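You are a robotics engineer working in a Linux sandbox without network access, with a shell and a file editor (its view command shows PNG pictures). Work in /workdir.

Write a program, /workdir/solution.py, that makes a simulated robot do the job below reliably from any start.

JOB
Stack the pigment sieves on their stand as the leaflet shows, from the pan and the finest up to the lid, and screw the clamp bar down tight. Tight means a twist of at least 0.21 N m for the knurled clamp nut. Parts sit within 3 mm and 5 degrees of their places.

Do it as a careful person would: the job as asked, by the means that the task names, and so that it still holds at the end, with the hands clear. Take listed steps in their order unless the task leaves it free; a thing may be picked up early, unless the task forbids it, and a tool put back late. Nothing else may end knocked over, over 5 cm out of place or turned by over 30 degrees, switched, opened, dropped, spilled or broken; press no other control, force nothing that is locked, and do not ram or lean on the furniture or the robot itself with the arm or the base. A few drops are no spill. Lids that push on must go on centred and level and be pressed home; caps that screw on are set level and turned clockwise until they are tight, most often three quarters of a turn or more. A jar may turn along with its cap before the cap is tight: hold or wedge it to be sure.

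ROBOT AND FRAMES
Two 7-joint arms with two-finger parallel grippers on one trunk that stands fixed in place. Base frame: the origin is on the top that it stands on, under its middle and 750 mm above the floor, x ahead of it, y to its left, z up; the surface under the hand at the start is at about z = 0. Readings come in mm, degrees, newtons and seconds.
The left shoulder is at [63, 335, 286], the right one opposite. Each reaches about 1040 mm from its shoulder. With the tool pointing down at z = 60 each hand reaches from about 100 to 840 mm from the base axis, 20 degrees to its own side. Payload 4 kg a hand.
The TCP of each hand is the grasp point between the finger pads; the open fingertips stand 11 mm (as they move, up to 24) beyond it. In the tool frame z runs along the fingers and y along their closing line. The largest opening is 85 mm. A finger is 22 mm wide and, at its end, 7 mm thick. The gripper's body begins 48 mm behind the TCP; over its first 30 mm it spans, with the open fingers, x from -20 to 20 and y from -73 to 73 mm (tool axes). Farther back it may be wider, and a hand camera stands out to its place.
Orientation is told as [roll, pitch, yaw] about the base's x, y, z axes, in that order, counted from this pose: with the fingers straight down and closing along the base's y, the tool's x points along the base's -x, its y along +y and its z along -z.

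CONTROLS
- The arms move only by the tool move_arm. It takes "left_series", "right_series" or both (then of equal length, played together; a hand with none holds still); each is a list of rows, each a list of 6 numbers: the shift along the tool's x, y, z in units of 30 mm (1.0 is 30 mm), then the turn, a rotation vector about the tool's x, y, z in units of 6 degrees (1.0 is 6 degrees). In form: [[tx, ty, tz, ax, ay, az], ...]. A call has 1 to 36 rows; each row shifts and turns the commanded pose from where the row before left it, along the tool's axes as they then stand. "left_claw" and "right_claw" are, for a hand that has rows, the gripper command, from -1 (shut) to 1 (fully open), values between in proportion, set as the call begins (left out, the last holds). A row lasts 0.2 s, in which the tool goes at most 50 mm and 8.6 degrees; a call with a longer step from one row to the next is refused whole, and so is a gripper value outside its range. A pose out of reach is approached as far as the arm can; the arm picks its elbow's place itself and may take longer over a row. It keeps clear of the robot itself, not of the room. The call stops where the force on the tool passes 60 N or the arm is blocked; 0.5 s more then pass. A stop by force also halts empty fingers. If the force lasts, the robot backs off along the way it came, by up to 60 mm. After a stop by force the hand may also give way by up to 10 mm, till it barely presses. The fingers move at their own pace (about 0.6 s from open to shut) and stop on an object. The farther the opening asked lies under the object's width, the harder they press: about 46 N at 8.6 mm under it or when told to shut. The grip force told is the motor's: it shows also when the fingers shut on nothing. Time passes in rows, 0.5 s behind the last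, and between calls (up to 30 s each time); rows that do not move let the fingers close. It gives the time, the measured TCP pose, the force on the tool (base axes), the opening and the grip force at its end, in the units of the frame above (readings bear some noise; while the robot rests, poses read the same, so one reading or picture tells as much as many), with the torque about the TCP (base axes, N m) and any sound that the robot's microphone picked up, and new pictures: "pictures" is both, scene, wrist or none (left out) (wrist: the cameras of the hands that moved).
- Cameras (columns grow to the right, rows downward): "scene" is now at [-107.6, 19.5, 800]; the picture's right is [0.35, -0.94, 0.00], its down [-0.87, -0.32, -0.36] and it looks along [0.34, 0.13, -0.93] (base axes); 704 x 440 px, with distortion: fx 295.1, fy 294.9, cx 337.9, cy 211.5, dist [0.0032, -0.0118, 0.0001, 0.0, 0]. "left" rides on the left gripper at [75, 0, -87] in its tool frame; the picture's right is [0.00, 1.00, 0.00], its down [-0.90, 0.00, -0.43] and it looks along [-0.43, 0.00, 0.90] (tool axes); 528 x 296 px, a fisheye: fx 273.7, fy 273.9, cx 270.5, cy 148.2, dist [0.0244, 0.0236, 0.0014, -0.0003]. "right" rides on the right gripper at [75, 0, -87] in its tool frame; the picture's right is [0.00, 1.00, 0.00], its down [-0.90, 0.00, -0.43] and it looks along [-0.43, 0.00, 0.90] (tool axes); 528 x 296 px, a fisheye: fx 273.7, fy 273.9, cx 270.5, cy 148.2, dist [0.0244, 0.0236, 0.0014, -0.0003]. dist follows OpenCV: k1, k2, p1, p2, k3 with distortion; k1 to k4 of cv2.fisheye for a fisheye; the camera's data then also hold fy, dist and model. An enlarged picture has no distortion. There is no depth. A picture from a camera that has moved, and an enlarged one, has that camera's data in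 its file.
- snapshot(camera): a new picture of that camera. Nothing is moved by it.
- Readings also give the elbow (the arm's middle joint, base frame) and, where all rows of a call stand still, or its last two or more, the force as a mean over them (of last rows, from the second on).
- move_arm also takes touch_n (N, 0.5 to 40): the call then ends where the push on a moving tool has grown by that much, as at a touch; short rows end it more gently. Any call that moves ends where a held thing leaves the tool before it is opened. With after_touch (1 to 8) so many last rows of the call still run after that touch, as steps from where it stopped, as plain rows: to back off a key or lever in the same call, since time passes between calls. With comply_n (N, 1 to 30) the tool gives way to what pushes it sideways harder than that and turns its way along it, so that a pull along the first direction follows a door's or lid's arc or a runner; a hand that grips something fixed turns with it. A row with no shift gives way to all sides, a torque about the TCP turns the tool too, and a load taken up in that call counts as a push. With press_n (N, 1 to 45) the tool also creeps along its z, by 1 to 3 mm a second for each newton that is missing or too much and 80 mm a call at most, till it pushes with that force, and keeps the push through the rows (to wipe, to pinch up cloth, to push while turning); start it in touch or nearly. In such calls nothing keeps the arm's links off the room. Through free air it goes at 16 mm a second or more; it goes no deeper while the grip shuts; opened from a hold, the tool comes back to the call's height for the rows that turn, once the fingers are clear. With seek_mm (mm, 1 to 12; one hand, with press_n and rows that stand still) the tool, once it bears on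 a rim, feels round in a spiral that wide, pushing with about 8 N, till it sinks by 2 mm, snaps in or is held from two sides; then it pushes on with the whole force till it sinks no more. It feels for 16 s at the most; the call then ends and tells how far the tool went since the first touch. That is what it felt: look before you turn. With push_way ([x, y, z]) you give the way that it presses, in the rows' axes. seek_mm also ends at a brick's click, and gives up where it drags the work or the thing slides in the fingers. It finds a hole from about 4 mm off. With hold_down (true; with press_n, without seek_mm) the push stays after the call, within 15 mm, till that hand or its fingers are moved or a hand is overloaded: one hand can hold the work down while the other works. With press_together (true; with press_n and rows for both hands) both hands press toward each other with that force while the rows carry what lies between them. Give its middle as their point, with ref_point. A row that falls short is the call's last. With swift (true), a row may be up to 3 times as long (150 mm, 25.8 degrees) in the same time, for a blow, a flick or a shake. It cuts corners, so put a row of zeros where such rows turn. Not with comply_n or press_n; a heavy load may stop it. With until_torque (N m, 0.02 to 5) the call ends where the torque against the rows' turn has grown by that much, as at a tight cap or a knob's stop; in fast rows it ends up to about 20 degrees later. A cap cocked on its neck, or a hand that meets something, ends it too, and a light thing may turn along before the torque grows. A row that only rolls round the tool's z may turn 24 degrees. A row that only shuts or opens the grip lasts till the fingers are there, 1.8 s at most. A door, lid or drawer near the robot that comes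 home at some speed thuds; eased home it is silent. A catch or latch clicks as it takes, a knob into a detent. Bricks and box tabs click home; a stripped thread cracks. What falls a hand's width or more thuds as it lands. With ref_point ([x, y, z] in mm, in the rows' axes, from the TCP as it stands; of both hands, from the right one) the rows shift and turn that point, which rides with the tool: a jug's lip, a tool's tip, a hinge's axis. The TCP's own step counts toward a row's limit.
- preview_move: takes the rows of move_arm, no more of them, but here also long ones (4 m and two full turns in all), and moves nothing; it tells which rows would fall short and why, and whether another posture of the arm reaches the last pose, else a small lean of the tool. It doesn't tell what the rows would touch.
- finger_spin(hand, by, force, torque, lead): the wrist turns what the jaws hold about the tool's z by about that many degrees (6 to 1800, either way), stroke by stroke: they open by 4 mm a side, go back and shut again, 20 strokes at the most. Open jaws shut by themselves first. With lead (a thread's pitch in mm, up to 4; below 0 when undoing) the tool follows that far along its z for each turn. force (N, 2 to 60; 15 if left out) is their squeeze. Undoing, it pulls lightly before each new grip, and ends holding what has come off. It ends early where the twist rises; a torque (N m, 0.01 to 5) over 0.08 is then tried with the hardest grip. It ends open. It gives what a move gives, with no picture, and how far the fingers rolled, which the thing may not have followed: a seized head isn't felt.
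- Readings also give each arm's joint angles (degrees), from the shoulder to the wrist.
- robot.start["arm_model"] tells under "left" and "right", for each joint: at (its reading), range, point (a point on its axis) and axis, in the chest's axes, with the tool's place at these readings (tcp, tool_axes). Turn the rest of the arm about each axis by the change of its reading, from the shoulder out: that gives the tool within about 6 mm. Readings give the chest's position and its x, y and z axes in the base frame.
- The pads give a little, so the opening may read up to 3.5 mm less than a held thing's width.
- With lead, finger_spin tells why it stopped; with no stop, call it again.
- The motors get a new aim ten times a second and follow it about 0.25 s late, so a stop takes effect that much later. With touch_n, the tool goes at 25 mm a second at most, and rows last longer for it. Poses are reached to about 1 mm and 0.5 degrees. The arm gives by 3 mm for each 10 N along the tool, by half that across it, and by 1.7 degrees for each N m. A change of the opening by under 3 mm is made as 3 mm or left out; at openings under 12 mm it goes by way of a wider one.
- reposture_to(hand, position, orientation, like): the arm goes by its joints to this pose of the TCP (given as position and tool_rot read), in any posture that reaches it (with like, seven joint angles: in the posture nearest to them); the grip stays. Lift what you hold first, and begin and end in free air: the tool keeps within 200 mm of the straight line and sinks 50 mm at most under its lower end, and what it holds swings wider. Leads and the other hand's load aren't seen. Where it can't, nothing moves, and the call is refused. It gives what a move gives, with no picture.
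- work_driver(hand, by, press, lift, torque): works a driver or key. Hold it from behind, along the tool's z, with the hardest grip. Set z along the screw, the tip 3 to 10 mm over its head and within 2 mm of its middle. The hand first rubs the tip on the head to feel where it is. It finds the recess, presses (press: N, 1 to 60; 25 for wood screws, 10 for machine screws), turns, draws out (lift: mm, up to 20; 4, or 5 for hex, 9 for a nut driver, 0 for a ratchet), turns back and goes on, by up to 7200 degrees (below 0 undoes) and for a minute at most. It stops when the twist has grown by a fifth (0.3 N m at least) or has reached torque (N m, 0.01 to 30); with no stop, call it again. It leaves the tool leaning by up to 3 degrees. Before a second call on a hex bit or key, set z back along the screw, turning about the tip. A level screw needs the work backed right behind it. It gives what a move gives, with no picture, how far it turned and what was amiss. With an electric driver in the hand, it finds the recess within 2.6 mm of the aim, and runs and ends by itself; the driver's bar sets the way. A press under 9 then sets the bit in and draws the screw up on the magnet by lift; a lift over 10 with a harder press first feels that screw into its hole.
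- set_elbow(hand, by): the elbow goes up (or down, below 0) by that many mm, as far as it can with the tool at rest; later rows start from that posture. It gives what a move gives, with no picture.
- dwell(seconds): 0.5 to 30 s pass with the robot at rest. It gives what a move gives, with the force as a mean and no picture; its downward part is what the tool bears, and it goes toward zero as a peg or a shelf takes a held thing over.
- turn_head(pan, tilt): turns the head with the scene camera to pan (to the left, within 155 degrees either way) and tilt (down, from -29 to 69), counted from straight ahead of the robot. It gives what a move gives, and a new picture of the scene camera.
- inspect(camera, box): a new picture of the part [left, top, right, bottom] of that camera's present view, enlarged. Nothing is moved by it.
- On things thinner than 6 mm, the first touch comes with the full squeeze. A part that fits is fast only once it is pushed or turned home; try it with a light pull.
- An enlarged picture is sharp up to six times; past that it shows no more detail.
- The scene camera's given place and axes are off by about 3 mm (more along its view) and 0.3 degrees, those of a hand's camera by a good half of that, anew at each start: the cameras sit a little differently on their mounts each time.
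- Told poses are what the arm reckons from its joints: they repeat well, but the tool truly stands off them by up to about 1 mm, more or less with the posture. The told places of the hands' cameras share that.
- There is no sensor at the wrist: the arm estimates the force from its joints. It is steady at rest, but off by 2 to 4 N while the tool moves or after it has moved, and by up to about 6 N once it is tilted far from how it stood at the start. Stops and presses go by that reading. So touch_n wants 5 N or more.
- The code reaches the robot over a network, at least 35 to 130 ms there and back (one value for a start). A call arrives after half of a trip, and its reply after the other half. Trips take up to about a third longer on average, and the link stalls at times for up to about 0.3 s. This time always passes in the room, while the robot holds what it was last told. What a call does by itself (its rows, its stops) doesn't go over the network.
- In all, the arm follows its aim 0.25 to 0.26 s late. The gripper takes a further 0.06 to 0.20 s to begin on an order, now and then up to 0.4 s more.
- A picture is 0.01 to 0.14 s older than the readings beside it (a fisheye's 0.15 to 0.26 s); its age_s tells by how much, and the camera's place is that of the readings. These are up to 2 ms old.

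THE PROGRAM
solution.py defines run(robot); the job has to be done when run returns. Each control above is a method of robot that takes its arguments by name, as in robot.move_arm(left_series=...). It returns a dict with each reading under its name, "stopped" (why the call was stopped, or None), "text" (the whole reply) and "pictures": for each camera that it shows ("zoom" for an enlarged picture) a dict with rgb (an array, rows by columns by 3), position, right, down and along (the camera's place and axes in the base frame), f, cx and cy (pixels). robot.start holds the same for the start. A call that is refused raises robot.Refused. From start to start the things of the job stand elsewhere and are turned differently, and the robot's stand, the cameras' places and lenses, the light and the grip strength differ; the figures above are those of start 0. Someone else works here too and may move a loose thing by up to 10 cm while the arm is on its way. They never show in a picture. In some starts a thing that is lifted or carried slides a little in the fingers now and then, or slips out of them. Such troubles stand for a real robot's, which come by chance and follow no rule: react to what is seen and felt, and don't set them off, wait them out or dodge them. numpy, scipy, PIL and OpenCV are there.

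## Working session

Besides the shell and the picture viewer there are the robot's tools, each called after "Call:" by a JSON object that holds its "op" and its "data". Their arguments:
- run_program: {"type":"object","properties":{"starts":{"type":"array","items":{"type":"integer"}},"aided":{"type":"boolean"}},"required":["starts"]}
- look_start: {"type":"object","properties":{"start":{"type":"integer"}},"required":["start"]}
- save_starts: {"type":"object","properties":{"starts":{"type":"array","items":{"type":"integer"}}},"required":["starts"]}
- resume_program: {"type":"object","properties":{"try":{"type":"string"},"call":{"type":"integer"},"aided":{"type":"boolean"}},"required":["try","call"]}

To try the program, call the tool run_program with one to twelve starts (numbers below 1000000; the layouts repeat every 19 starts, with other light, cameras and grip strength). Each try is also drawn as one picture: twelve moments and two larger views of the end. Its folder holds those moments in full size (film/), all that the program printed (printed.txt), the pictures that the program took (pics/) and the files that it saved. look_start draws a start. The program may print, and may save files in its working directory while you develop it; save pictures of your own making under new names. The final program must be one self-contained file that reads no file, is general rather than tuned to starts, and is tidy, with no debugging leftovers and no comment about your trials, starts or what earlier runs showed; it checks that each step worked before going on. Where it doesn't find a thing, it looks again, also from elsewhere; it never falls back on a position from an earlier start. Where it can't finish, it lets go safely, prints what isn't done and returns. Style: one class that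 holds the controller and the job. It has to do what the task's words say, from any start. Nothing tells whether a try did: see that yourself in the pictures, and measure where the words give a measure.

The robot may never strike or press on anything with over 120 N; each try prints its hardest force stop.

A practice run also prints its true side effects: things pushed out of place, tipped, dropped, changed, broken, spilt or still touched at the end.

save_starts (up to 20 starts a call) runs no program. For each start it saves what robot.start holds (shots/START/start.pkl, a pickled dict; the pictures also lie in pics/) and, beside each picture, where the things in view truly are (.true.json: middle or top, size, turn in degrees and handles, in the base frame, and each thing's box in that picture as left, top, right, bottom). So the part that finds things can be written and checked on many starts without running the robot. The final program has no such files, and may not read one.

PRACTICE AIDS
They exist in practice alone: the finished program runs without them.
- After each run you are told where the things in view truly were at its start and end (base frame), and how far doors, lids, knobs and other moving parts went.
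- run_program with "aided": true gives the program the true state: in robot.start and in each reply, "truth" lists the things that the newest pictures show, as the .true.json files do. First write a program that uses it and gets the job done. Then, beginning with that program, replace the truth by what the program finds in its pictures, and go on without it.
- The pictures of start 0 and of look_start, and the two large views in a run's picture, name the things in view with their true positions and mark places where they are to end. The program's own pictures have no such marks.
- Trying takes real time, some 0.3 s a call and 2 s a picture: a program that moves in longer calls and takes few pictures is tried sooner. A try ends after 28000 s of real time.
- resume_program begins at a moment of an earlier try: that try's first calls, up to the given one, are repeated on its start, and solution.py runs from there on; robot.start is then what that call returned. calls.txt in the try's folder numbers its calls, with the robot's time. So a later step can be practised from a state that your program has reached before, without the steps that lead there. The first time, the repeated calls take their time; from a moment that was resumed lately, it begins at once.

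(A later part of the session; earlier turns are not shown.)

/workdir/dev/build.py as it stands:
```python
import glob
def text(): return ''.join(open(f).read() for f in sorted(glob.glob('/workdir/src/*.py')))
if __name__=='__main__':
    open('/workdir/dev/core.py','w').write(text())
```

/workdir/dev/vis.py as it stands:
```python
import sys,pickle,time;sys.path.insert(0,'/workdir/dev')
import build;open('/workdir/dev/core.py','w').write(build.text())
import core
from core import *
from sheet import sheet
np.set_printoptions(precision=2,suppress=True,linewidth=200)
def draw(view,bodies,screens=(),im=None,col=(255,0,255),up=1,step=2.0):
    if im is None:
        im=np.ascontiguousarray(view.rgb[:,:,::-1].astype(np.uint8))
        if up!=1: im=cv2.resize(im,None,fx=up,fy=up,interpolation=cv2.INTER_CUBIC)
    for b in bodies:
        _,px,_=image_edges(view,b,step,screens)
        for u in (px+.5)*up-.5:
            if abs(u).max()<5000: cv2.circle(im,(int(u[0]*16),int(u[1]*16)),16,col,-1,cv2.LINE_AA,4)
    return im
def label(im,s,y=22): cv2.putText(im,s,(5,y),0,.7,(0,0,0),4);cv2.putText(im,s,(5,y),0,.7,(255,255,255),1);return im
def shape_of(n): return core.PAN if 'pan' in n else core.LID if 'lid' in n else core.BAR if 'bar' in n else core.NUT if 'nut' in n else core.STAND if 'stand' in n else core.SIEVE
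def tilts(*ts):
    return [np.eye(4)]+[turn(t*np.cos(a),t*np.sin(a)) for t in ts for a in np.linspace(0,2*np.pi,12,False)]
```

Call:
{"op": "run_program", "data": {"starts": [127,144,55,138,145,137]}}

```text
start 127: the program ran to its end; ended at 1003 s after 544 calls; force stops 0; side effects: none; picture: runs/025_start127/film.png
truly, at the start (base frame, mm): steel pan middle [414.0, -86.0, 27.0], turned 8.0 degrees; blue test sieve middle [224.0, 437.0, 25.0], turned -151.0 degrees; green test sieve middle [180.0, -237.0, 25.0], turned 105.0 degrees; yellow test sieve middle [323.0, 242.0, 25.0], turned 115.0 degrees; orange test sieve middle [214.0, -146.0, 25.0], turned 134.0 degrees; red test sieve middle [358.0, 452.0, 25.0], turned 150.0 degrees; sieve lid middle [196.0, 242.0, 22.0], turned 42.0 degrees; clamp bar middle [139.0, 106.0, 15.0], turned 124.0 degrees; knurled clamp nut middle [312.0, -225.0, 18.0], turned -112.0 degrees; knurled clamp nut middle [263.0, -39.0, 18.0], turned 2.0 degrees; sieve stand middle [280.0, 100.0, 110.0], turned -90.0 degrees; pigment sieves leaflet middle [578.0, 150.0, 133.0], turned -89.0 degrees; pigment sieves work board middle [295.0, 100.0, 5.0], turned -90.0 degrees
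truly, at the end (base frame, mm): steel pan middle [280.0, 100.0, 41.0], turned 7.0 degrees; blue test sieve middle [280.0, 100.0, 65.0], turned 125.0 degrees; green test sieve middle [280.0, 100.0, 86.0], turned 85.0 degrees; yellow test sieve middle [281.0, 99.0, 108.0], turned 69.0 degrees; orange test sieve middle [280.0, 99.0, 130.0], turned 162.0 degrees; red test sieve middle [280.0, 99.0, 152.0], turned 77.0 degrees; sieve lid middle [281.0, 99.0, 171.0], turned -19.0 degrees; clamp bar middle [283.0, 145.0, 37.0], turned -164.0 degrees; knurled clamp nut middle [312.0, -225.0, 18.0], turned -113.0 degrees; knurled clamp nut middle [263.0, -39.0, 18.0], turned 2.0 degrees; wet room sliding door middle [510.0, -723.0, 311.0], slid to 1060.0 (shut 0.0, open 1060.0); pigment sieves leaflet middle [578.0, 150.0, 133.0], turned -89.0 degrees
truly, parts that move: wet room sliding door slides from 0 (shut) to 1060 (open) mm: 1060 at the start, 1060 to 1060 on the way, 1060 at the end
Stopped: the clamp bar would not go into its place.
Not done: clamp bar, first clamp nut, second clamp nut.

start 144: the program ran to its end; ended at 637 s after 460 calls; force stops 0; side effects: sifter green was dropped, not set down; sifter nut1 was dropped, not set down; sifter nut2 was dropped, not set down; picture: runs/025_start144/film.png
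truly, at the start (base frame, mm): steel pan middle [415.0, 82.0, 27.0], turned -103.0 degrees; blue test sieve middle [615.0, -249.0, 25.0], turned -123.0 degrees; green test sieve middle [671.0, 188.0, 20.0], turned 169.0 degrees; yellow test sieve middle [403.0, -53.0, 25.0], turned -138.0 degrees; orange test sieve middle [392.0, 340.0, 25.0], turned 57.0 degrees; red test sieve middle [384.0, -171.0, 25.0], turned 78.0 degrees; sieve lid middle [445.0, -265.0, 20.0], turned 22.0 degrees; clamp bar middle [656.0, -46.0, 16.0], turned 47.0 degrees; knurled clamp nut middle [505.0, 337.0, 18.0], turned 72.0 degrees; knurled clamp nut middle [550.0, 434.0, 18.0], turned 105.0 degrees; pigment sieves leaflet middle [212.0, 21.0, 133.0], turned 96.0 degrees; sieve stand middle [520.0, 100.0, 110.0], turned 90.0 degrees; pigment sieves work board middle [505.0, 100.0, 5.0], turned 90.0 degrees
truly, at the end (base frame, mm): steel pan middle [521.0, 100.0, 41.0], turned -89.0 degrees; blue test sieve middle [520.0, 100.0, 65.0], turned -80.0 degrees; green test sieve middle [520.0, 100.0, 86.0], turned 69.0 degrees; yellow test sieve middle [520.0, 100.0, 108.0], turned -140.0 degrees; orange test sieve middle [519.0, 100.0, 130.0], turned 18.0 degrees; red test sieve middle [520.0, 100.0, 152.0], turned 92.0 degrees; sieve lid middle [520.0, 100.0, 171.0], turned 81.0 degrees; clamp bar middle [520.0, 101.0, 190.0], turned 90.0 degrees; knurled clamp nut middle [520.0, 40.0, 210.0], turned 64.0 degrees; knurled clamp nut middle [520.0, 160.0, 210.0], turned -28.0 degrees
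The sieves are stacked and both clamp nuts are tight.

start 55: the program ran to its end; ended at 598 s after 431 calls; force stops 0; side effects: none; picture: runs/025_start55/film.png
truly, at the start (base frame, mm): steel pan middle [465.0, 110.0, 27.0], turned -107.0 degrees; blue test sieve middle [693.0, -259.0, 14.0], turned 93.0 degrees; green test sieve middle [562.0, 89.0, 25.0], turned -177.0 degrees; yellow test sieve middle [397.0, -236.0, 25.0], turned -9.0 degrees; orange test sieve middle [490.0, 294.0, 25.0], turned 103.0 degrees; red test sieve middle [472.0, -417.0, 23.0], turned -124.0 degrees; sieve lid middle [620.0, -231.0, 22.0], turned 84.0 degrees; clamp bar middle [620.0, -50.0, 17.0], turned 90.0 degrees; knurled clamp nut middle [423.0, 320.0, 10.0], turned -71.0 degrees; knurled clamp nut middle [627.0, 76.0, 18.0], turned 99.0 degrees; pigment sieves leaflet middle [203.0, 11.0, 133.0], turned 95.0 degrees; sieve stand middle [520.0, -50.0, 110.0], turned 90.0 degrees; pigment sieves work board middle [505.0, -50.0, 5.0], turned 90.0 degrees
truly, at the end (base frame, mm): steel pan middle [520.0, -50.0, 41.0], turned -104.0 degrees; blue test sieve middle [520.0, -50.0, 65.0], turned 131.0 degrees; green test sieve middle [520.0, -50.0, 86.0], turned -163.0 degrees; yellow test sieve middle [520.0, -50.0, 108.0], turned 19.0 degrees; orange test sieve middle [520.0, -50.0, 130.0], turned 71.0 degrees; red test sieve middle [521.0, -50.0, 152.0], turned -14.0 degrees; sieve lid middle [520.0, -50.0, 171.0], turned 118.0 degrees; clamp bar middle [520.0, -51.0, 190.0], turned 90.0 degrees; knurled clamp nut middle [520.0, 10.0, 210.0], turned 131.0 degrees; knurled clamp nut middle [520.0, -110.0, 210.0], turned 86.0 degrees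; wet room sliding door middle [290.0, 773.0, 311.0], slid to 1060.0 (shut 0.0, open 1060.0)
truly, parts that move: wet room sliding door slides from 0 (shut) to 1060 (open) mm: 1060 at the start, 1060 to 1060 on the way, 1060 at the end
The sieves are stacked and both clamp nuts are tight.

start 138: the program ran to its end; ended at 616 s after 431 calls; force stops 0; side effects: none; picture: runs/025_start138/film.png
truly, at the start (base frame, mm): steel pan middle [398.0, 186.0, 27.0], turned -37.0 degrees; blue test sieve middle [560.0, -296.0, 25.0], turned 85.0 degrees; green test sieve middle [430.0, 369.0, 22.0], turned 97.0 degrees; yellow test sieve middle [492.0, -197.0, 25.0], turned -36.0 degrees; orange test sieve middle [598.0, 142.0, 25.0], turned -34.0 degrees; red test sieve middle [663.0, -144.0, 22.0], turned -14.0 degrees; sieve lid middle [376.0, -303.0, 22.0], turned 36.0 degrees; clamp bar middle [645.0, -9.0, 17.0], turned 96.0 degrees; knurled clamp nut middle [644.0, 240.0, 18.0], turned 54.0 degrees; knurled clamp nut middle [575.0, 368.0, 12.0], turned 103.0 degrees; pigment sieves leaflet middle [222.0, 8.0, 133.0], turned 85.0 degrees; sieve stand middle [520.0, 0.0, 110.0], turned 90.0 degrees; pigment sieves work board middle [505.0, 0.0, 5.0], turned 90.0 degrees
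truly, at the end (base frame, mm): steel pan middle [520.0, 0.0, 41.0], turned -39.0 degrees; blue test sieve middle [520.0, 0.0, 65.0], turned 127.0 degrees; green test sieve middle [521.0, 1.0, 86.0], turned -6.0 degrees; yellow test sieve middle [520.0, 1.0, 108.0], turned -12.0 degrees; orange test sieve middle [520.0, 1.0, 130.0], turned -57.0 degrees; red test sieve middle [520.0, 1.0, 152.0], turned 26.0 degrees; sieve lid middle [520.0, 1.0, 171.0], turned 69.0 degrees; clamp bar middle [520.0, 0.0, 190.0], turned 90.0 degrees; knurled clamp nut middle [520.0, -60.0, 210.0], turned 36.0 degrees; knurled clamp nut middle [520.0, 60.0, 210.0], turned -20.0 degrees
The sieves are stacked and both clamp nuts are tight.

start 145: the program ran to its end; ended at 789 s after 532 calls; force stops 0; side effects: none; picture: runs/025_start145/film.png
truly, at the start (base frame, mm): steel pan middle [402.0, 43.0, 27.0], turned 67.0 degrees; blue test sieve middle [618.0, -305.0, 25.0], turned 165.0 degrees; green test sieve middle [650.0, 271.0, 25.0], turned 110.0 degrees; yellow test sieve middle [485.0, -198.0, 25.0], turned -119.0 degrees; orange test sieve middle [555.0, 171.0, 25.0], turned -106.0 degrees; red test sieve middle [545.0, -385.0, 25.0], turned -92.0 degrees; sieve lid middle [394.0, -297.0, 22.0], turned 87.0 degrees; clamp bar middle [631.0, -151.0, 17.0], turned 90.0 degrees; knurled clamp nut middle [557.0, 321.0, 9.0], turned 153.0 degrees; knurled clamp nut middle [457.0, 325.0, 7.0], turned -85.0 degrees; sieve stand middle [520.0, -50.0, 110.0], turned 90.0 degrees; pigment sieves work board middle [505.0, -50.0, 5.0], turned 90.0 degrees; pigment sieves leaflet middle [220.0, 39.0, 133.0], turned 93.0 degrees
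truly, at the end (base frame, mm): steel pan middle [520.0, -50.0, 41.0], turned 81.0 degrees; blue test sieve middle [520.0, -50.0, 65.0], turned -77.0 degrees; green test sieve middle [520.0, -50.0, 86.0], turned 74.0 degrees; yellow test sieve middle [520.0, -50.0, 108.0], turned -92.0 degrees; orange test sieve middle [521.0, -50.0, 130.0], turned -133.0 degrees; red test sieve middle [521.0, -50.0, 152.0], turned -48.0 degrees; sieve lid middle [521.0, -49.0, 171.0], turned 117.0 degrees; clamp bar middle [520.0, -50.0, 190.0], turned 90.0 degrees; knurled clamp nut middle [520.0, 10.0, 210.0], turned -19.0 degrees; knurled clamp nut middle [520.0, -110.0, 210.0], turned 149.0 degrees; wet room sliding door middle [290.0, 773.0, 311.0], slid to 1060.0 (shut 0.0, open 1060.0)
truly, parts that move: wet room sliding door slides from 0 (shut) to 1060 (open) mm: 1060 at the start, 1060 to 1060 on the way, 1060 at the end
The sieves are stacked and both clamp nuts are tight.

start 137: the program ran to its end; ended at 585 s after 442 calls; force stops 0; side effects: none; picture: runs/025_start137/film.png
truly, at the start (base frame, mm): steel pan middle [354.0, -88.0, 27.0], turned 51.0 degrees; blue test sieve middle [183.0, 298.0, 21.0], turned 52.0 degrees; green test sieve middle [296.0, -192.0, 25.0], turned -36.0 degrees; yellow test sieve middle [454.0, 47.0, 25.0], turned -109.0 degrees; orange test sieve middle [291.0, -306.0, 25.0], turned 58.0 degrees; red test sieve middle [297.0, 206.0, 25.0], turned 38.0 degrees; sieve lid middle [186.0, 208.0, 19.0], turned 138.0 degrees; clamp bar middle [183.0, -9.0, 15.0], turned -55.0 degrees; knurled clamp nut middle [381.0, -183.0, 18.0], turned -70.0 degrees; knurled clamp nut middle [207.0, -277.0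, 18.0], turned -36.0 degrees; pigment sieves leaflet middle [657.0, 36.0, 133.0], turned -77.0 degrees; sieve stand middle [330.0, 50.0, 110.0], turned -90.0 degrees; pigment sieves work board middle [345.0, 50.0, 5.0], turned -90.0 degrees; wet room sliding door middle [559.0, -773.0, 311.0], slid to 1060.0 (shut 0.0, open 1060.0)
truly, at the end (base frame, mm): steel pan middle [330.0, 50.0, 41.0], turned 37.0 degrees; blue test sieve middle [330.0, 50.0, 65.0], turned 19.0 degrees; green test sieve middle [330.0, 50.0, 86.0], turned -18.0 degrees; yellow test sieve middle [330.0, 49.0, 108.0], turned -120.0 degrees; orange test sieve middle [330.0, 49.0, 130.0], turned 104.0 degrees; red test sieve middle [330.0, 49.0, 152.0], turned 22.0 degrees; sieve lid middle [330.0, 50.0, 171.0], turned 138.0 degrees; clamp bar middle [331.0, 50.0, 190.0], turned -90.0 degrees; knurled clamp nut middle [330.0, -10.0, 210.0], turned -48.0 degrees; knurled clamp nut middle [330.0, 110.0, 210.0], turned 2.0 degrees; wet room sliding door middle [559.0, -773.0, 311.0], slid to 1060.0 (shut 0.0, open 1060.0)
truly, parts that move: wet room sliding door slides from 0 (shut) to 1060 (open) mm: 1060 at the start, 1060 to 1060 on the way, 1060 at the end
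The sieves are stacked and both clamp nuts are tight.
```

```bash
cd /workdir && python3 dev/brief.py runs/025* | cut -c1-900; grep -n "place clamp bar" runs/025_start127/trace.txt; awk '/place clamp bar/{f=1} f' runs/025_start127/trace.txt | cut -c1-200 | head -70
```

```text
025_start127 DEV reposture | pan: p f0 I f8 | blue: p f0 DOWN f7 p f0 DEV off5 I STAND I f8 | green: p f0 DOWN  short noway DROP@214.2 HUNT p f0 DOWN  short noway DROP@239.6 HUNT p f0 I f8 | yellow: p f0 I f8 | orange: p f-0 I DEV drop z150 short noway DROP@335.5 HUNT p p | red: p f-0 I f8 | lid: p f-1 DOWN f6 p f-1 I f8 | bar: p f0 DOWN f6 p f0 DEV off6 I STAND  short noway DROP@500.1 HUNT p p p HUNT p p p p p p HUNT p p p p p p p noway noway p noway noway p HUNT p p HUNT p p p p p p p HUNT p p p p HUNT p HUNT p || 1003.1 real 1379 s cpu 380 s | Stopped: the clamp bar would not go into its place. Not done: clamp bar, first clamp nut, second clamp nut.
025_start137 | pan: p f0 I f8 | blue: p f0 DOWN f5 p f0 DEV off5 I STAND I f9 | green: p f-1 I f8 | yellow: p f-0 I f9 | orange: p f0 DOWN DEV drop z83 short noway DROP@267.5 HUNT p f1 DOWN f8 p f-0 I f9 | red: p f-1 I f9 | lid: p f0 DOWN f6 p f0 I f9 | bar: p f-0 DEV off3 I f9 | first: p f-0 DEV off6 I STAND I f7 | second: p f1 DOWN f4 p f0 DEV off15 I DEV drop z255 SND short noway DROP@522.4 HUNT p f-1 I STAND I f7 || 584.8 real 827 s cpu 88 s | The sieves are stacked and both clamp nuts are tight.
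025_start138 DEV reposture | pan: p f-0  short DROP@91.3 HUNT p f0  short DROP@125.3 HUNT p f-1 I f8 | blue: p f0 DEV off9 I STAND I f9 | green: p f-0 I DEV drop z258 SND short noway DROP@256.4 HUNT p f0 I f8 | yellow: p f0 I DEV drop z130 short noway DROP@317.1 HUNT p p | orange: p f-0 I f8 | red: p f-0 DOWN f7 p f1 I f9 | lid: p f-0 I f8 short | bar: p f-0 DEV off15 I noway noway I DOWN f3 p f0 I STAND I f8 | first: p f1 DEV off6 I STAND I f7 short | second: p f-0 DEV off3 I f7 || 616.5 real 863 s cpu 120 s | The sieves are stacked and both clamp nuts are tight.
025_start144 DEV reposture DEV reposture | pan: p f-0 I f8 | blue: p f0 DEV off5 I STAND I f7 short | green: p f-1 DOWN f8 p f-1 I DEV drop z258 SND short noway DROP@212.4 HUNT p f-0 I f8 | yellow: p f-0 I f8 | orange: p f-1 I f8 | red: p f0 I f8 | lid: p f0  short DROP@355.3 HUNT p f0 I f8 short | bar: p f-0 DOWN f3 p f-0  short DROP@436.7 HUNT p f-0 DEV off15 I STAND I f6 | first: p f0 DEV off6 I DEV drop z258 SND short noway DROP@522.3 HUNT p f0 I STAND I f8 | second: p f0 DEV off3 I DEV drop z256 SND short noway DROP@598.3 HUNT p f1 I f8 || 637.1 real 880 s cpu 106 s | The sieves are stacked and both clamp nuts are tight.
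025_start145 | pan: p f-0 I f8 | blue: p f-0 DEV off9 I DEV drop z258 SND short noway DROP@133.4 HUNT p f0 DOWN f7 p f1 I STAND I f10 | green: p f-0 I f8 | yellow: p f-1 I DEV drop z86 short noway DROP@274.8 HUNT p f-1 I f9 | orange: p f1 I f8 | red: p f-0 I f10 | lid: p f-0 I f10 | bar: p f-0 DEV off15 I DEV drop z78 short noway DROP@428.2 HUNT p p p p f0 I STAND I f8 | first: p p f-0 DEV off15 I STAND I f8 | second: p f-1 DEV off3 I DEV drop z259 SND short noway DROP@627.6 HUNT p f0 DOWN f5 p noway short DEV reposture f-2 DOWN f3 p f1 I f14 STAND I f12 f13 f7 || 788.8 real 1101 s cpu 138 s | The sieves are stacked and both clamp nuts are tight.
025_start55 | pan: p f-0 I f8 | blue: p f-1 DEV off5 I STAND I f9 | green: p f-1 I f8 | yellow: p f-0 I DEV drop z259 SND short noway DROP@215.8 HUNT p f0 I f9 | orange: p f-0 DEV drop z70 short DROP@271.5 HUNT p f-0 I f8 | red: p f-0  short DROP@323.9 HUNT p f-0 I f9 | lid: p f1 I  short noway DROP@378.5 HUNT p f-0 I f8 | bar: p p f-0 DEV off3 I f34 STAND I f7 | first: p f-0 DEV off6 I STAND I f7 short | second: p f-1 DEV drop z39 short DROP@559.6 HUNT p f0 DEV off3 I f8 || 598.5 real 851 s cpu 97 s | The sieves are stacked and both clamp nuts are tight.
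260: 433.7  > place clamp bar
 433.7  > place clamp bar
 433.7  > pick clamp bar
 437.9   travel l [106.3  92.5 134. ] lean 16 tw 43 gap 40.5 J [84, 15, -16, 133, 26, 45, -65] (0.1s)
 437.9   fit#65 sight 0.90 [138.2 105.4  13.8] tilt 13.5
 439.9   fit#66 sight 0.89 [137.9 104.4  16.2] tilt 11.3
 443.9   feel left [-0.4 -0.1  0.5] l [134.9 101.6  40.2] lean 11 tw 26 gap 40.5 J [71, 31, -11, 136, 27, 26, -52] (0.0s)
 446.8    fit#67 check_hold 0.75 [137.1 104.3  75.2] tilt 10.9
 446.8   check_hold held [ 1.5  0.8 25.4] pitch 11.4 meas True (0.2s)
 446.8  > set_down
 454.0   travel l [356.8 279.4 102.8] lean 11 tw -25 gap 24.0 J [24, 25, 12, 121, 0, 44, 28] (0.4s)
 454.0    fit#68 check_hold 0.75 [353.8 281.7  77.1] tilt 0.3
 454.0   check_hold held [ 1.4  0.2 25.9] pitch 11.1 meas True (0.1s)
 458.1    send stopped: stopped in row 9 (left hand): the force on the tool changed by as much as was asked; the commanded pose now lies on the row's line, as far along as the tool got F [0.8, 0.6, 1.
 458.1   feel left [ 1.  -0.1  5.6] l [357.4 279.4  42. ] lean 12 tw -24 gap 24.0 J [22, 34, 11, 124, -1, 33, 28] (0.0s)
 461.0  > pick clamp bar
 462.5   travel l [354.2 281.4 138.7] lean 0 tw -29 gap 40.5 J [18, 14, 10, 128, -3, 38, 35] (0.0s)
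 462.5   fit#69 sight 0.94 [354.9 281.4  16.1] tilt 0.7
 464.4   fit#70 sight 0.94 [355.1 281.5  17.2] tilt 0.2
 468.8   feel left [-0.7 -0.1  0.1] l [355.4 281.   39.1] lean 0 tw -30 gap 40.5 J [12, 30, 5, 134, -9, 16, 40] (0.0s)
 471.6    fit#71 check_hold 0.87 [353.7 281.8  75.1] tilt 1.0
 471.6   check_hold held [-1.5  0.6 23.4] pitch -1.2 meas True (0.1s)
 471.6  DEV off6
 471.6  > insert clamp bar
 477.3   travel l [286.6  99.5 253.5] lean 1 tw -46 gap 24.0 J [35, 6, -11, 111, 0, 62, 46] (0.3s)
 477.3    fit#72 check_hold 0.76 [285.8  99.9 227.6] tilt 1.3
 477.3   check_hold held [-1.   0.9 25.9] pitch -0.0 meas True (0.1s)
 477.3    fit#72 measure_seat 0.14 [285.1 100.6  -0.1] tilt 0.0
 477.3   measure_seat None (0.2s)
 477.3   > find_stand_again clamp bar
 482.7     travel l [510.3 430.4 389.2] lean 0 tw -12 gap 24.0 J [3, 21, 25, 66, -9, 95, 20] (0.4s)
 483.8    fit#73 find_stand_again 0.60 [282.9  99.4  -0.7] tilt 0.1
 490.2     travel l [287.1 100.4 293.4] lean 0 tw -80 gap 24.0 J [34, 4, -12, 106, 1, 71, 80] (0.0s)
 490.2      fit#74 check_hold 0.84 [287.  101.7 268.1] tilt 0.4
 490.2     check_hold held [-1.   1.  25.3] pitch 0.3 meas True (0.1s)
 490.2     fit#75 gauge_stand 0.78 [279.9  98.9  -2.3] tilt 0.3
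 490.2     fit#75 gauge_stand 0.78 [280.1  98.9   0.6] tilt 0.3
 496.3     travel l [285.5 100.2 295.5] lean 0 tw 80 gap 24.0 J [40, 4, -6, 105, 1, 71, -80] (0.0s)
 496.3      fit#76 check_hold 0.75 [284.4 100.1 270. ] tilt 0.5
 496.3     check_hold held [-1.1 -0.5 25.5] pitch 0.3 meas True (0.1s)
 496.3     fit#77 gauge_stand 0.52 [279.9  98.6  -0.1] tilt 0.2
 496.3     fit#77 gauge_stand 0.42 [280.3  99.2   1. ] tilt 0.0
 498.9       send stopped: stopped in row 6 (left hand): the held thing left the tool; the commanded pose is now the measured one F [0.9, 0.5, -0.4] (0.0s)
 498.9      move short of [285.7 100.3 295. ] l [285.7 100.1 295.6] lean 0 tw 38 gap 0.0 J [37, 4, -9, 105, 1, 72, -38] (0.0s)
 498.9     travel FAILED to [285.7 100.3 295. ] l [285.7 100.1 295.6] lean 0 tw 38 gap 0.0 J [37, 4, -9, 105, 1, 72, -38] (0.0s)
 500.1     check_hold DROPPED (0.0s)
 500.1    gauge_stand left [-0.4  0.8  1.2] [280.1  99.4] (1.1s)
 500.1  > hunt clamp bar
 503.3    travel l [510.1 430.6 390.6] lean 0 tw -12 gap 40.0 J [-2, 20, 17, 66, -6, 94, 18] (0.0s)
 504.4   identify clamp  [292, 141, 32, 3] (14.9s)
 504.4  > pick clamp bar
 523.1   travel l [368.1 168.1 156.3] lean 10 tw 38 gap 40.0 J [27, 22, 9, 112, -13, 55, -27] (0.0s)
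 523.1   fit#78 sight 0.51 [272.4 148.   34.3] tilt 7.9
 524.8   identify clamp  [434, 223, 17, 2] (4.8s)
 524.8  > pick clamp bar
 534.0   travel l [437.6 222.1 139.4] lean 2 tw -74 gap 40.0 J [5, 26, -14, 109, 7, 48, 67] (0.0s)
 534.0   fit#79 sight 0.51 [456.3 240.5  22.5] tilt 22.1
 535.9   identify clamp  [433, 233, 17, 1] (2.7s)
 535.9  > pick clamp bar
 540.6   travel l [431.  233.5 138.8] lean 1 tw -74 gap 39.6 J [4, 23, -14, 113, 8, 43, 67] (0.0s)
 540.6   fit#80 sight 0.49 [455.9 253.   20.8] tilt 9.3
 542.1   identify clamp  None (2.6s)
 542.1  > hunt clamp bar
 548.2    travel l [509.3 430.  390.2] lean 0 tw -12 gap 85.2 J [-7, 20, 9, 66, -3, 94, 15] (0.0s)
 549.3   identify clamp  [295, 143, 31, 2] (15.7s)
 549.3  > pick clamp bar
 568.9   travel l [357.7 164.4 151.3] lean 2 tw 45 gap 40.0 J [26, 17, -2, 119, -2, 44, -43] (0.0s)
 568.9   fit#81 sight 0.50 [269.9 146.3  31.9] tilt 19.5
 570.6   identify clamp  [494, 123, 6, 0] (4.2s)
 570.6  > pick clamp bar
 582.0   travel l [494.3 123.2 235.8] lean 0 tw -4 gap 85.2 J [20, 27, -8, 85, 4, 68, 2] (0.0s)
```

```bash
cd /workdir && echo '{}' > dev/cfg.json && python3 dev/build.py && cp dev/core.py solution.py
```

```text
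(no output)
```

Call:
{"op": "run_program", "data": {"starts": [200,201,202,203]}}

```text
start 200: the program ran to its end; ended at 653 s after 529 calls; force stops 0; side effects: none; picture: runs/026_start200/film.png
truly, at the start (base frame, mm): steel pan middle [400.0, -105.0, 27.0], turned 104.0 degrees; blue test sieve middle [601.0, -416.0, 25.0], turned -141.0 degrees; green test sieve middle [667.0, 222.0, 21.0], turned -55.0 degrees; yellow test sieve middle [450.0, -239.0, 25.0], turned 146.0 degrees; orange test sieve middle [615.0, 108.0, 25.0], turned -36.0 degrees; red test sieve middle [598.0, -270.0, 25.0], turned -67.0 degrees; sieve lid middle [461.0, -470.0, 19.0], turned 163.0 degrees; clamp bar middle [663.0, -52.0, 15.0], turned -70.0 degrees; knurled clamp nut middle [553.0, 272.0, 9.0], turned -70.0 degrees; knurled clamp nut middle [409.0, 146.0, 18.0], turned 126.0 degrees; sieve stand middle [520.0, -100.0, 110.0], turned 90.0 degrees; pigment sieves work board middle [505.0, -100.0, 5.0], turned 90.0 degrees; pigment sieves leaflet middle [219.0, -27.0, 133.0], turned 92.0 degrees
truly, at the end (base frame, mm): steel pan middle [520.0, -100.0, 41.0], turned 101.0 degrees; blue test sieve middle [521.0, -100.0, 65.0], turned -92.0 degrees; green test sieve middle [521.0, -100.0, 86.0], turned -100.0 degrees; yellow test sieve middle [521.0, -100.0, 108.0], turned 158.0 degrees; orange test sieve middle [521.0, -100.0, 130.0], turned -67.0 degrees; red test sieve middle [521.0, -100.0, 152.0], turned -33.0 degrees; sieve lid middle [521.0, -100.0, 171.0], turned -79.0 degrees; clamp bar middle [521.0, -101.0, 190.0], turned -90.0 degrees; knurled clamp nut middle [553.0, 272.0, 9.0], turned -70.0 degrees; knurled clamp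 nut middle [407.0, 159.0, 18.0], turned 161.0 degrees; wet room sliding door middle [290.0, 723.0, 311.0], slid to 1060.0 (shut 0.0, open 1060.0)
truly, parts that move: wet room sliding door slides from 0 (shut) to 1060 (open) mm: 1060 at the start, 1060 to 1060 on the way, 1060 at the end
Stopped: the first clamp nut would not go into its place.
Not done: first clamp nut, second clamp nut.

start 201: the program ran to its end; ended at 835 s after 361 calls; force stops 0; side effects: none; picture: runs/026_start201/film.png
truly, at the start (base frame, mm): steel pan middle [415.0, 82.0, 27.0], turned -103.0 degrees; blue test sieve middle [615.0, -249.0, 25.0], turned -123.0 degrees; green test sieve middle [671.0, 188.0, 20.0], turned 169.0 degrees; yellow test sieve middle [403.0, -53.0, 25.0], turned -138.0 degrees; orange test sieve middle [392.0, 340.0, 25.0], turned 57.0 degrees; red test sieve middle [384.0, -171.0, 25.0], turned 78.0 degrees; sieve lid middle [445.0, -265.0, 20.0], turned 22.0 degrees; clamp bar middle [656.0, -46.0, 16.0], turned 47.0 degrees; knurled clamp nut middle [505.0, 337.0, 18.0], turned 72.0 degrees; knurled clamp nut middle [550.0, 434.0, 18.0], turned 105.0 degrees; sieve stand middle [520.0, 100.0, 110.0], turned 90.0 degrees; pigment sieves leaflet middle [212.0, 21.0, 133.0], turned 96.0 degrees; pigment sieves work board middle [505.0, 100.0, 5.0], turned 90.0 degrees
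truly, at the end (base frame, mm): steel pan middle [520.0, 101.0, 41.0], turned -89.0 degrees; blue test sieve middle [521.0, 100.0, 65.0], turned -90.0 degrees; green test sieve middle [521.0, 100.0, 86.0], turned 128.0 degrees; yellow test sieve middle [520.0, 100.0, 108.0], turned -134.0 degrees; orange test sieve middle [520.0, 100.0, 130.0], turned 19.0 degrees; red test sieve middle [520.0, 100.0, 152.0], turned 98.0 degrees; sieve lid middle [520.0, 101.0, 171.0], turned 156.0 degrees; clamp bar middle [521.0, 101.0, 190.0], turned 90.0 degrees; knurled clamp nut middle [520.0, 40.0, 203.0], turned 27.0 degrees; knurled clamp nut middle [520.0, 160.0, 203.0], turned 55.0 degrees
The sieves are stacked and both clamp nuts are tight.

start 202: the program ran to its end; ended at 840 s after 337 calls; force stops 0; side effects: none; picture: runs/026_start202/film.png
truly, at the start (base frame, mm): steel pan middle [402.0, 43.0, 27.0], turned 67.0 degrees; blue test sieve middle [618.0, -305.0, 25.0], turned 165.0 degrees; green test sieve middle [650.0, 271.0, 25.0], turned 110.0 degrees; yellow test sieve middle [485.0, -198.0, 25.0], turned -119.0 degrees; orange test sieve middle [555.0, 171.0, 25.0], turned -106.0 degrees; red test sieve middle [545.0, -385.0, 25.0], turned -92.0 degrees; sieve lid middle [394.0, -297.0, 22.0], turned 87.0 degrees; clamp bar middle [631.0, -151.0, 17.0], turned 90.0 degrees; knurled clamp nut middle [557.0, 321.0, 9.0], turned 153.0 degrees; knurled clamp nut middle [457.0, 325.0, 7.0], turned -85.0 degrees; sieve stand middle [520.0, -50.0, 110.0], turned 90.0 degrees; pigment sieves work board middle [505.0, -50.0, 5.0], turned 90.0 degrees; pigment sieves leaflet middle [220.0, 39.0, 133.0], turned 93.0 degrees
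truly, at the end (base frame, mm): steel pan middle [520.0, -51.0, 41.0], turned 48.0 degrees; blue test sieve middle [520.0, -50.0, 65.0], turned -149.0 degrees; green test sieve middle [520.0, -50.0, 86.0], turned 71.0 degrees; yellow test sieve middle [520.0, -50.0, 108.0], turned -89.0 degrees; orange test sieve middle [520.0, -50.0, 130.0], turned -128.0 degrees; red test sieve middle [520.0, -50.0, 152.0], turned -51.0 degrees; sieve lid middle [520.0, -50.0, 171.0], turned 113.0 degrees; clamp bar middle [520.0, -49.0, 190.0], turned 89.0 degrees; knurled clamp nut middle [520.0, 10.0, 203.0], turned 13.0 degrees; knurled clamp nut middle [520.0, -110.0, 203.0], turned -45.0 degrees; wet room sliding door middle [290.0, 773.0, 311.0], slid to 1060.0 (shut 0.0, open 1060.0)
truly, parts that move: wet room sliding door slides from 0 (shut) to 1060 (open) mm: 1060 at the start, 1060 to 1060 on the way, 1060 at the end
The sieves are stacked and both clamp nuts are tight.

start 203: the program ran to its end; ended at 914 s after 420 calls; force stops 0; side effects: none; picture: runs/026_start203/film.png
truly, at the start (base frame, mm): steel pan middle [414.0, -86.0, 27.0], turned 7.0 degrees; blue test sieve middle [224.0, 437.0, 25.0], turned -151.0 degrees; green test sieve middle [180.0, -237.0, 25.0], turned 105.0 degrees; yellow test sieve middle [323.0, 242.0, 25.0], turned 115.0 degrees; orange test sieve middle [214.0, -146.0, 25.0], turned 134.0 degrees; red test sieve middle [358.0, 452.0, 25.0], turned 150.0 degrees; sieve lid middle [196.0, 242.0, 22.0], turned 42.0 degrees; clamp bar middle [139.0, 106.0, 15.0], turned 124.0 degrees; knurled clamp nut middle [312.0, -225.0, 18.0], turned -113.0 degrees; knurled clamp nut middle [263.0, -39.0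, 18.0], turned 2.0 degrees; pigment sieves leaflet middle [578.0, 149.0, 133.0], turned -89.0 degrees; sieve stand middle [280.0, 100.0, 110.0], turned -90.0 degrees; pigment sieves work board middle [295.0, 100.0, 5.0], turned -90.0 degrees; wet room sliding door middle [509.0, -723.0, 311.0], slid to 1060.0 (shut 0.0, open 1060.0)
truly, at the end (base frame, mm): steel pan middle [280.0, 100.0, 41.0], turned 1.0 degrees; blue test sieve middle [280.0, 99.0, 65.0], turned 124.0 degrees; green test sieve middle [280.0, 99.0, 86.0], turned 106.0 degrees; yellow test sieve middle [280.0, 99.0, 108.0], turned 69.0 degrees; orange test sieve middle [280.0, 100.0, 130.0], turned 157.0 degrees; red test sieve middle [280.0, 100.0, 152.0], turned 79.0 degrees; sieve lid middle [280.0, 99.0, 171.0], turned -16.0 degrees; clamp bar middle [280.0, 99.0, 190.0], turned 90.0 degrees; knurled clamp nut middle [280.0, 40.0, 203.0], turned -89.0 degrees; knurled clamp nut middle [280.0, 160.0, 203.0], turned 8.0 degrees; wet room sliding door middle [509.0, -723.0, 311.0], slid to 1060.0 (shut 0.0, open 1060.0); pigment sieves leaflet middle [578.0, 149.0, 133.0], turned -89.0 degrees
truly, parts that move: wet room sliding door slides from 0 (shut) to 1060 (open) mm: 1060 at the start, 1060 to 1060 on the way, 1060 at the end
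The sieves are stacked and both clamp nuts are tight.
```

```bash
cd /workdir && ls runs/026_start200 runs/026_start200/pics | head -20; wc -l runs/026_start200/calls.txt; awk 'NR>195 && NR<300' runs/026_start200/calls.txt | cut -c1-170
```

```text
runs/026_start200:
calls.txt
film
film.png
pics
printed.txt
solution.py

runs/026_start200/pics:
000_left.json
000_left.png
000_right.json
000_right.png
000_scene.json
000_scene.png
009_scene.json
009_scene.png
010_zoom.json
010_zoom.png
011_scene.json
529 runs/026_start200/calls.txt
196 281.9 s move_arm
197 284.7 s move_arm
198 285.9 s move_arm
199 287.5 s move_arm
200 287.6 s inspect
201 288.6 s preview_move
202 290.4 s move_arm
203 294.6 s move_arm
204 295.9 s move_arm
205 296.0 s inspect
206 297.5 s move_arm
207 298.5 s move_arm
208 299.5 s move_arm
209 301.9 s move_arm
210 302.9 s move_arm
211 304.1 s move_arm
212 304.1 s inspect
213 305.2 s preview_move
214 306.1 s move_arm
215 308.7 s move_arm
216 308.8 s preview_move
217 312.4 s move_arm
218 312.5 s inspect
219 314.3 s move_arm
220 314.4 s inspect
221 316.1 s move_arm
222 318.7 s move_arm
223 319.8 s move_arm
224 321.4 s move_arm
225 321.5 s inspect
226 321.9 s preview_move
227 322.9 s move_arm
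228 325.6 s move_arm
229 327.3 s move_arm
230 327.4 s inspect
231 328.9 s move_arm
232 331.6 s move_arm
233 332.8 s move_arm
234 334.3 s move_arm
235 334.7 s preview_move
236 336.5 s move_arm
237 336.6 s inspect
238 338.4 s move_arm
239 338.5 s inspect
240 340.0 s move_arm
241 342.7 s move_arm
242 343.7 s move_arm
243 345.3 s move_arm
244 345.4 s inspect
245 345.9 s preview_move
246 347.6 s move_arm
247 349.8 s move_arm
248 351.0 s move_arm
249 351.1 s inspect
250 352.5 s move_arm
251 353.5 s move_arm
252 357.7 s move_arm
253 358.7 s move_arm
254 359.9 s move_arm
255 359.9 s inspect
256 360.8 s preview_move
257 361.8 s move_arm
258 364.2 s move_arm
259 365.8 s move_arm
260 365.9 s inspect
261 367.9 s move_arm
262 368.0 s inspect
263 369.5 s move_arm
264 372.1 s move_arm
265 373.7 s move_arm
266 375.3 s move_arm
267 375.4 s inspect
268 375.6 s inspect
269 376.0 s preview_move
270 377.2 s move_arm
271 377.4 s inspect
272 378.9 s move_arm
273 381.3 s move_arm
274 382.2 s move_arm
275 383.8 s move_arm
276 384.2 s preview_move
277 385.2 s move_arm
278 385.3 s inspect
279 387.4 s move_arm
280 387.5 s inspect
281 389.0 s move_arm
282 391.6 s move_arm
283 393.1 s move_arm
284 394.7 s move_arm
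285 394.8 s inspect
286 395.0 s inspect
287 395.4 s preview_move
288 396.4 s move_arm
289 396.5 s inspect
290 398.2 s move_arm
291 400.5 s move_arm
292 401.5 s move_arm
293 403.1 s move_arm
294 403.4 s preview_move
295 404.4 s move_arm
296 404.5 s inspect
297 406.8 s move_arm
298 406.9 s inspect
299 408.4 s move_arm
```

```bash
cd /workdir && cat dev/sheet.py | head -20; ls runs/026_start200/pics/*.png | sed 's/.*\///' | tr '\n' ' ' | cut -c600-2200; python3 dev/sheet.py 5 300 $(ls runs/026_start200/pics/*zoom.png | awk -F/ '{n=substr($4,1,3)+0; if (n>=200 && n<=305) print}')
```

```text
import cv2,glob,sys,numpy as np,os
def sheet(fs,out,cols=3,w=528):
    ims=[]
    for f in fs:
        im=cv2.imread(f) if isinstance(f,str) else f
        im=cv2.resize(im,(w,int(im.shape[0]*w/im.shape[1])),interpolation=cv2.INTER_AREA)
        if isinstance(f,str): cv2.putText(im,os.path.basename(f)[:-4],(4,16),0,.55,(255,0,255),2)
        ims.append(im)
    rows=[]
    for k in range(0,len(ims),cols):
        g=ims[k:k+cols];h=max(i.shape[0] for i in g)
        g=[np.pad(i,((0,h-i.shape[0]),(0,0),(0,0))) for i in g]+[np.zeros((h,w,3),np.uint8)]*(cols-len(g))
        rows.append(np.hstack(g))
    cv2.imwrite(out,np.vstack(rows))
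if __name__=='__main__':
    cols=int(sys.argv[1]);w=int(sys.argv[2]);sheet(sys.argv[3:],'/workdir/v/a.png',cols,w)
ng 210_zoom.png 216_zoom.png 222_zoom.png 224_zoom.png 230_zoom.png 235_zoom.png 243_zoom.png 249_zoom.png 251_zoom.png 257_zoom.png 262_zoom.png 269_zoom.png 272_zoom.png 277_zoom.png 282_zoom.png 289_zoom.png 294_zoom.png 296_zoom.png 301_zoom.png 302_zoom.png 306_zoom.png 313_zoom.png 315_zoom.png 320_zoom.png 321_zoom.png 324_zoom.png 332_zoom.png 334_zoom.png 339_zoom.png 340_zoom.png 343_zoom.png 351_zoom.png 353_zoom.png 358_zoom.png 359_zoom.png 362_zoom.png 370_zoom.png 372_zoom.png 377_zoom.png 378_zoom.png 381_zoom.png 388_zoom.png 390_zoom.png 396_zoom.png 397_zoom.png 400_zoom.png 407_zoom.png 409_zoom.png 414_zoom.png 415_zoom.png 418_zoom.png 426_zoom.png 428_zoom.png 433_zoom.png 434_zoom.png 437_zoom.png 444_zoom.png 447_zoom.png 452_zoom.png 453_zoom.png 456_zoom.png 463_zoom.png 465_zoom.png 470_zoom.png 471_zoom.png 475_zoom.png 482_zoom.png 484_zoom.png 489_zoom.png 490_zoom.png 493_zoom.png 500_zoom.png 503_zoom.png 508_zoom.png 509_zoom.png 512_zoom.png 519_zoom.png 521_zoom.png 526_zoom.png 527_zoom.png 530_zoom.png 538_zoom.png 540_zoom.png 545_zoom.png 546_zoom.png 549_zoom.png 556_zoom.png 558_zoom.png 563_zoom.png 564_zoom.png 568_zoom.png 
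```

View /workdir/v/a.png

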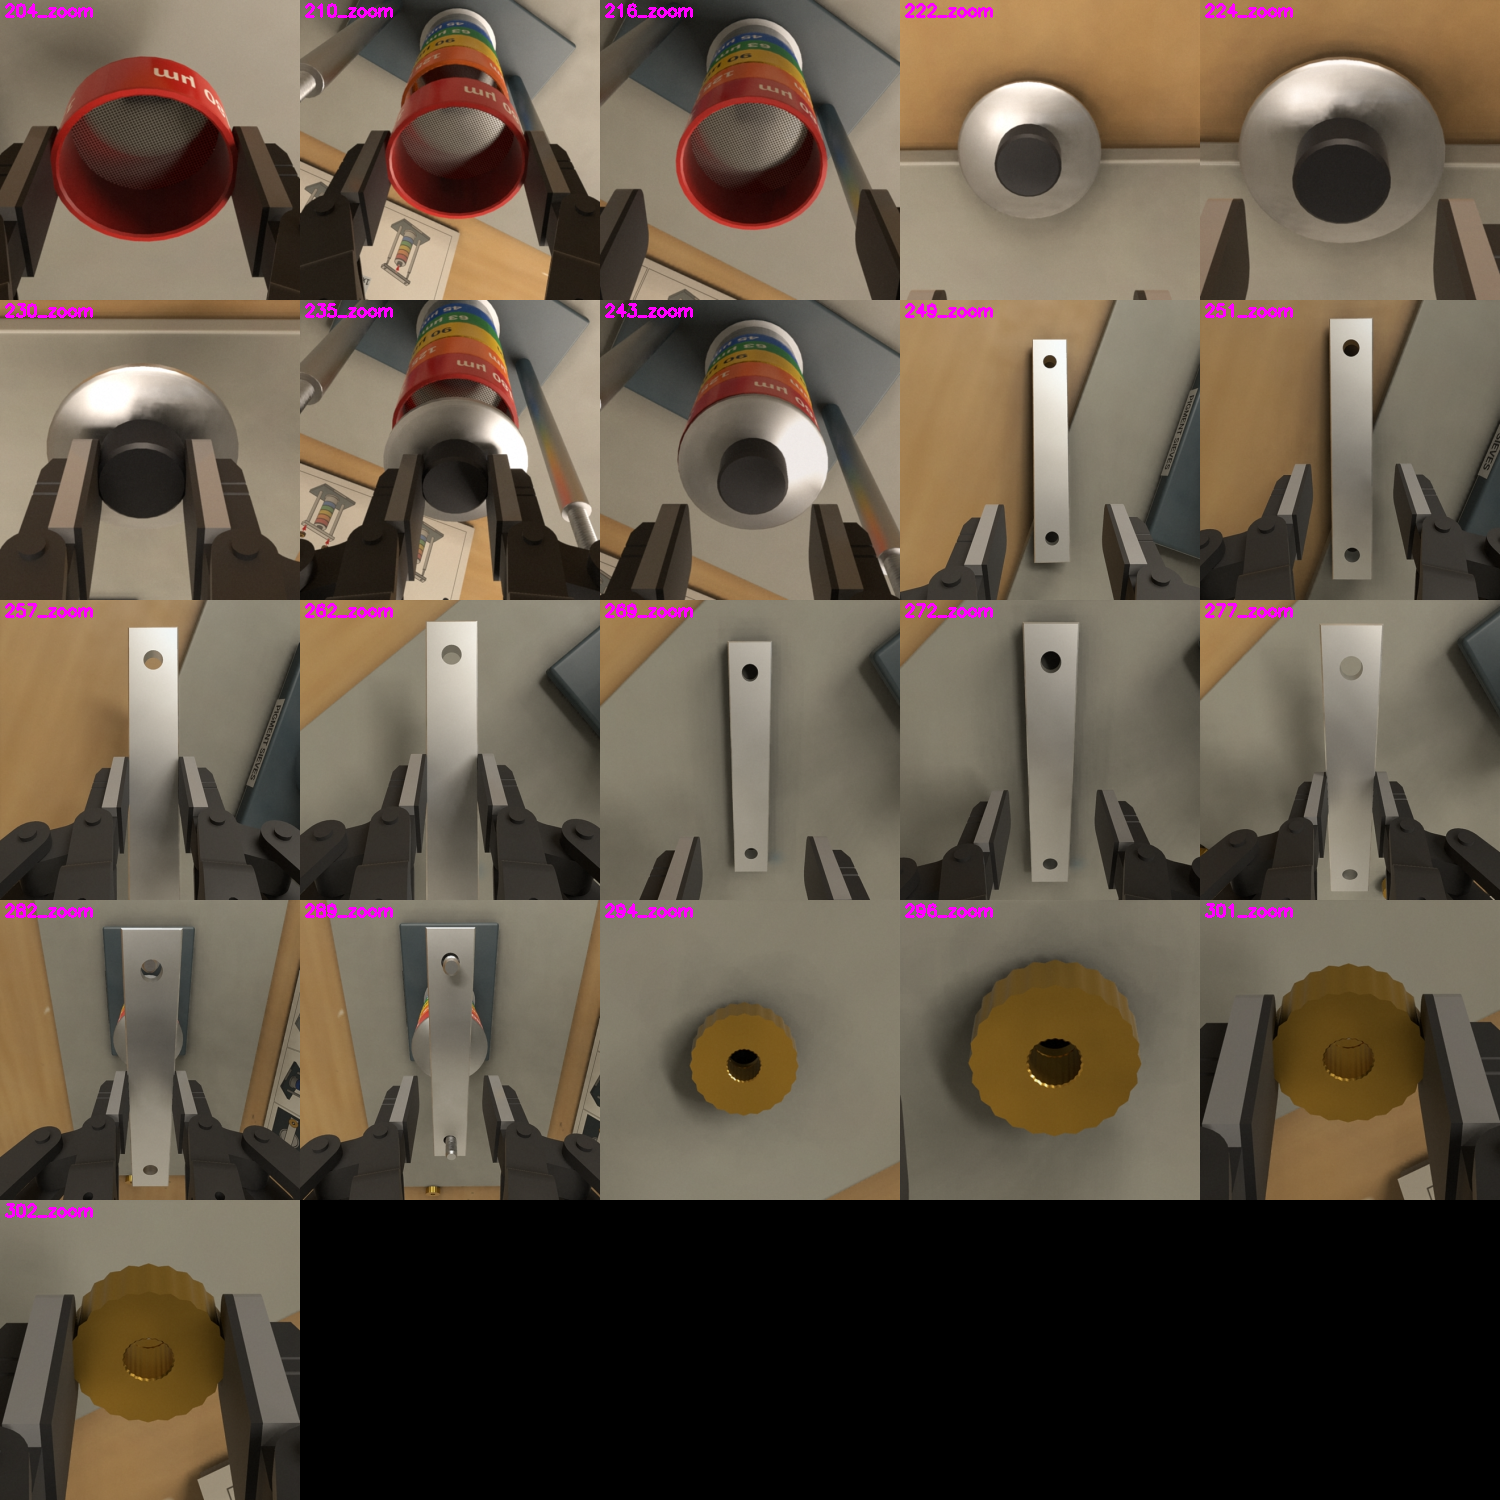

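```bash
cd /workdir/dev && cat replay.py | head -50; cat ../runs/026_start200/pics/301_zoom.json; ls ../runs/026_start200/pics/ | grep -v zoom | tr '\n' ' '
```

```text
"""offline helpers: rebuild views from a run's views.pkl"""
from vis import *
import json,glob
def load_views(run):
    out=[]
    for v in pickle.load(open(run+'/views.pkl','rb')):
        w=SimpleNamespace(**v);w.rgb=cv2.imdecode(v['rgb'],1).astype(np.float32);w.eye=w.pose[:3,3];w.back=inverse(w.pose);w.fields={};out.append(w)
    return out
def fake(layout):
    r=SimpleNamespace(start=pickle.load(open(f'/workdir/shots/{layout}/start.pkl','rb')),Refused=ValueError)
    return core.SieveStacker(r)
def truth(layout):
    d={}
    for f in glob.glob(f'/workdir/shots/{layout}/pics/*.true.json'):
        for t in json.load(open(f))['things']: d[(t['name'],tuple(t['centre']))]=t
    return list(d.values())
{"position": [473.4, 108.0, 188.2], "right": [-0.5124, -0.8587, -0.0008], "down": [-0.7758, 0.4625, 0.4293], "along": [-0.3683, 0.2206, -0.9031], "f": 1251.1, "cx": 251.4, "cy": 57.4, "age_s": 0.175}000_left.json 000_left.png 000_right.json 000_right.png 000_scene.json 000_scene.png 009_scene.json 009_scene.png 011_scene.json 011_scene.png 
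```

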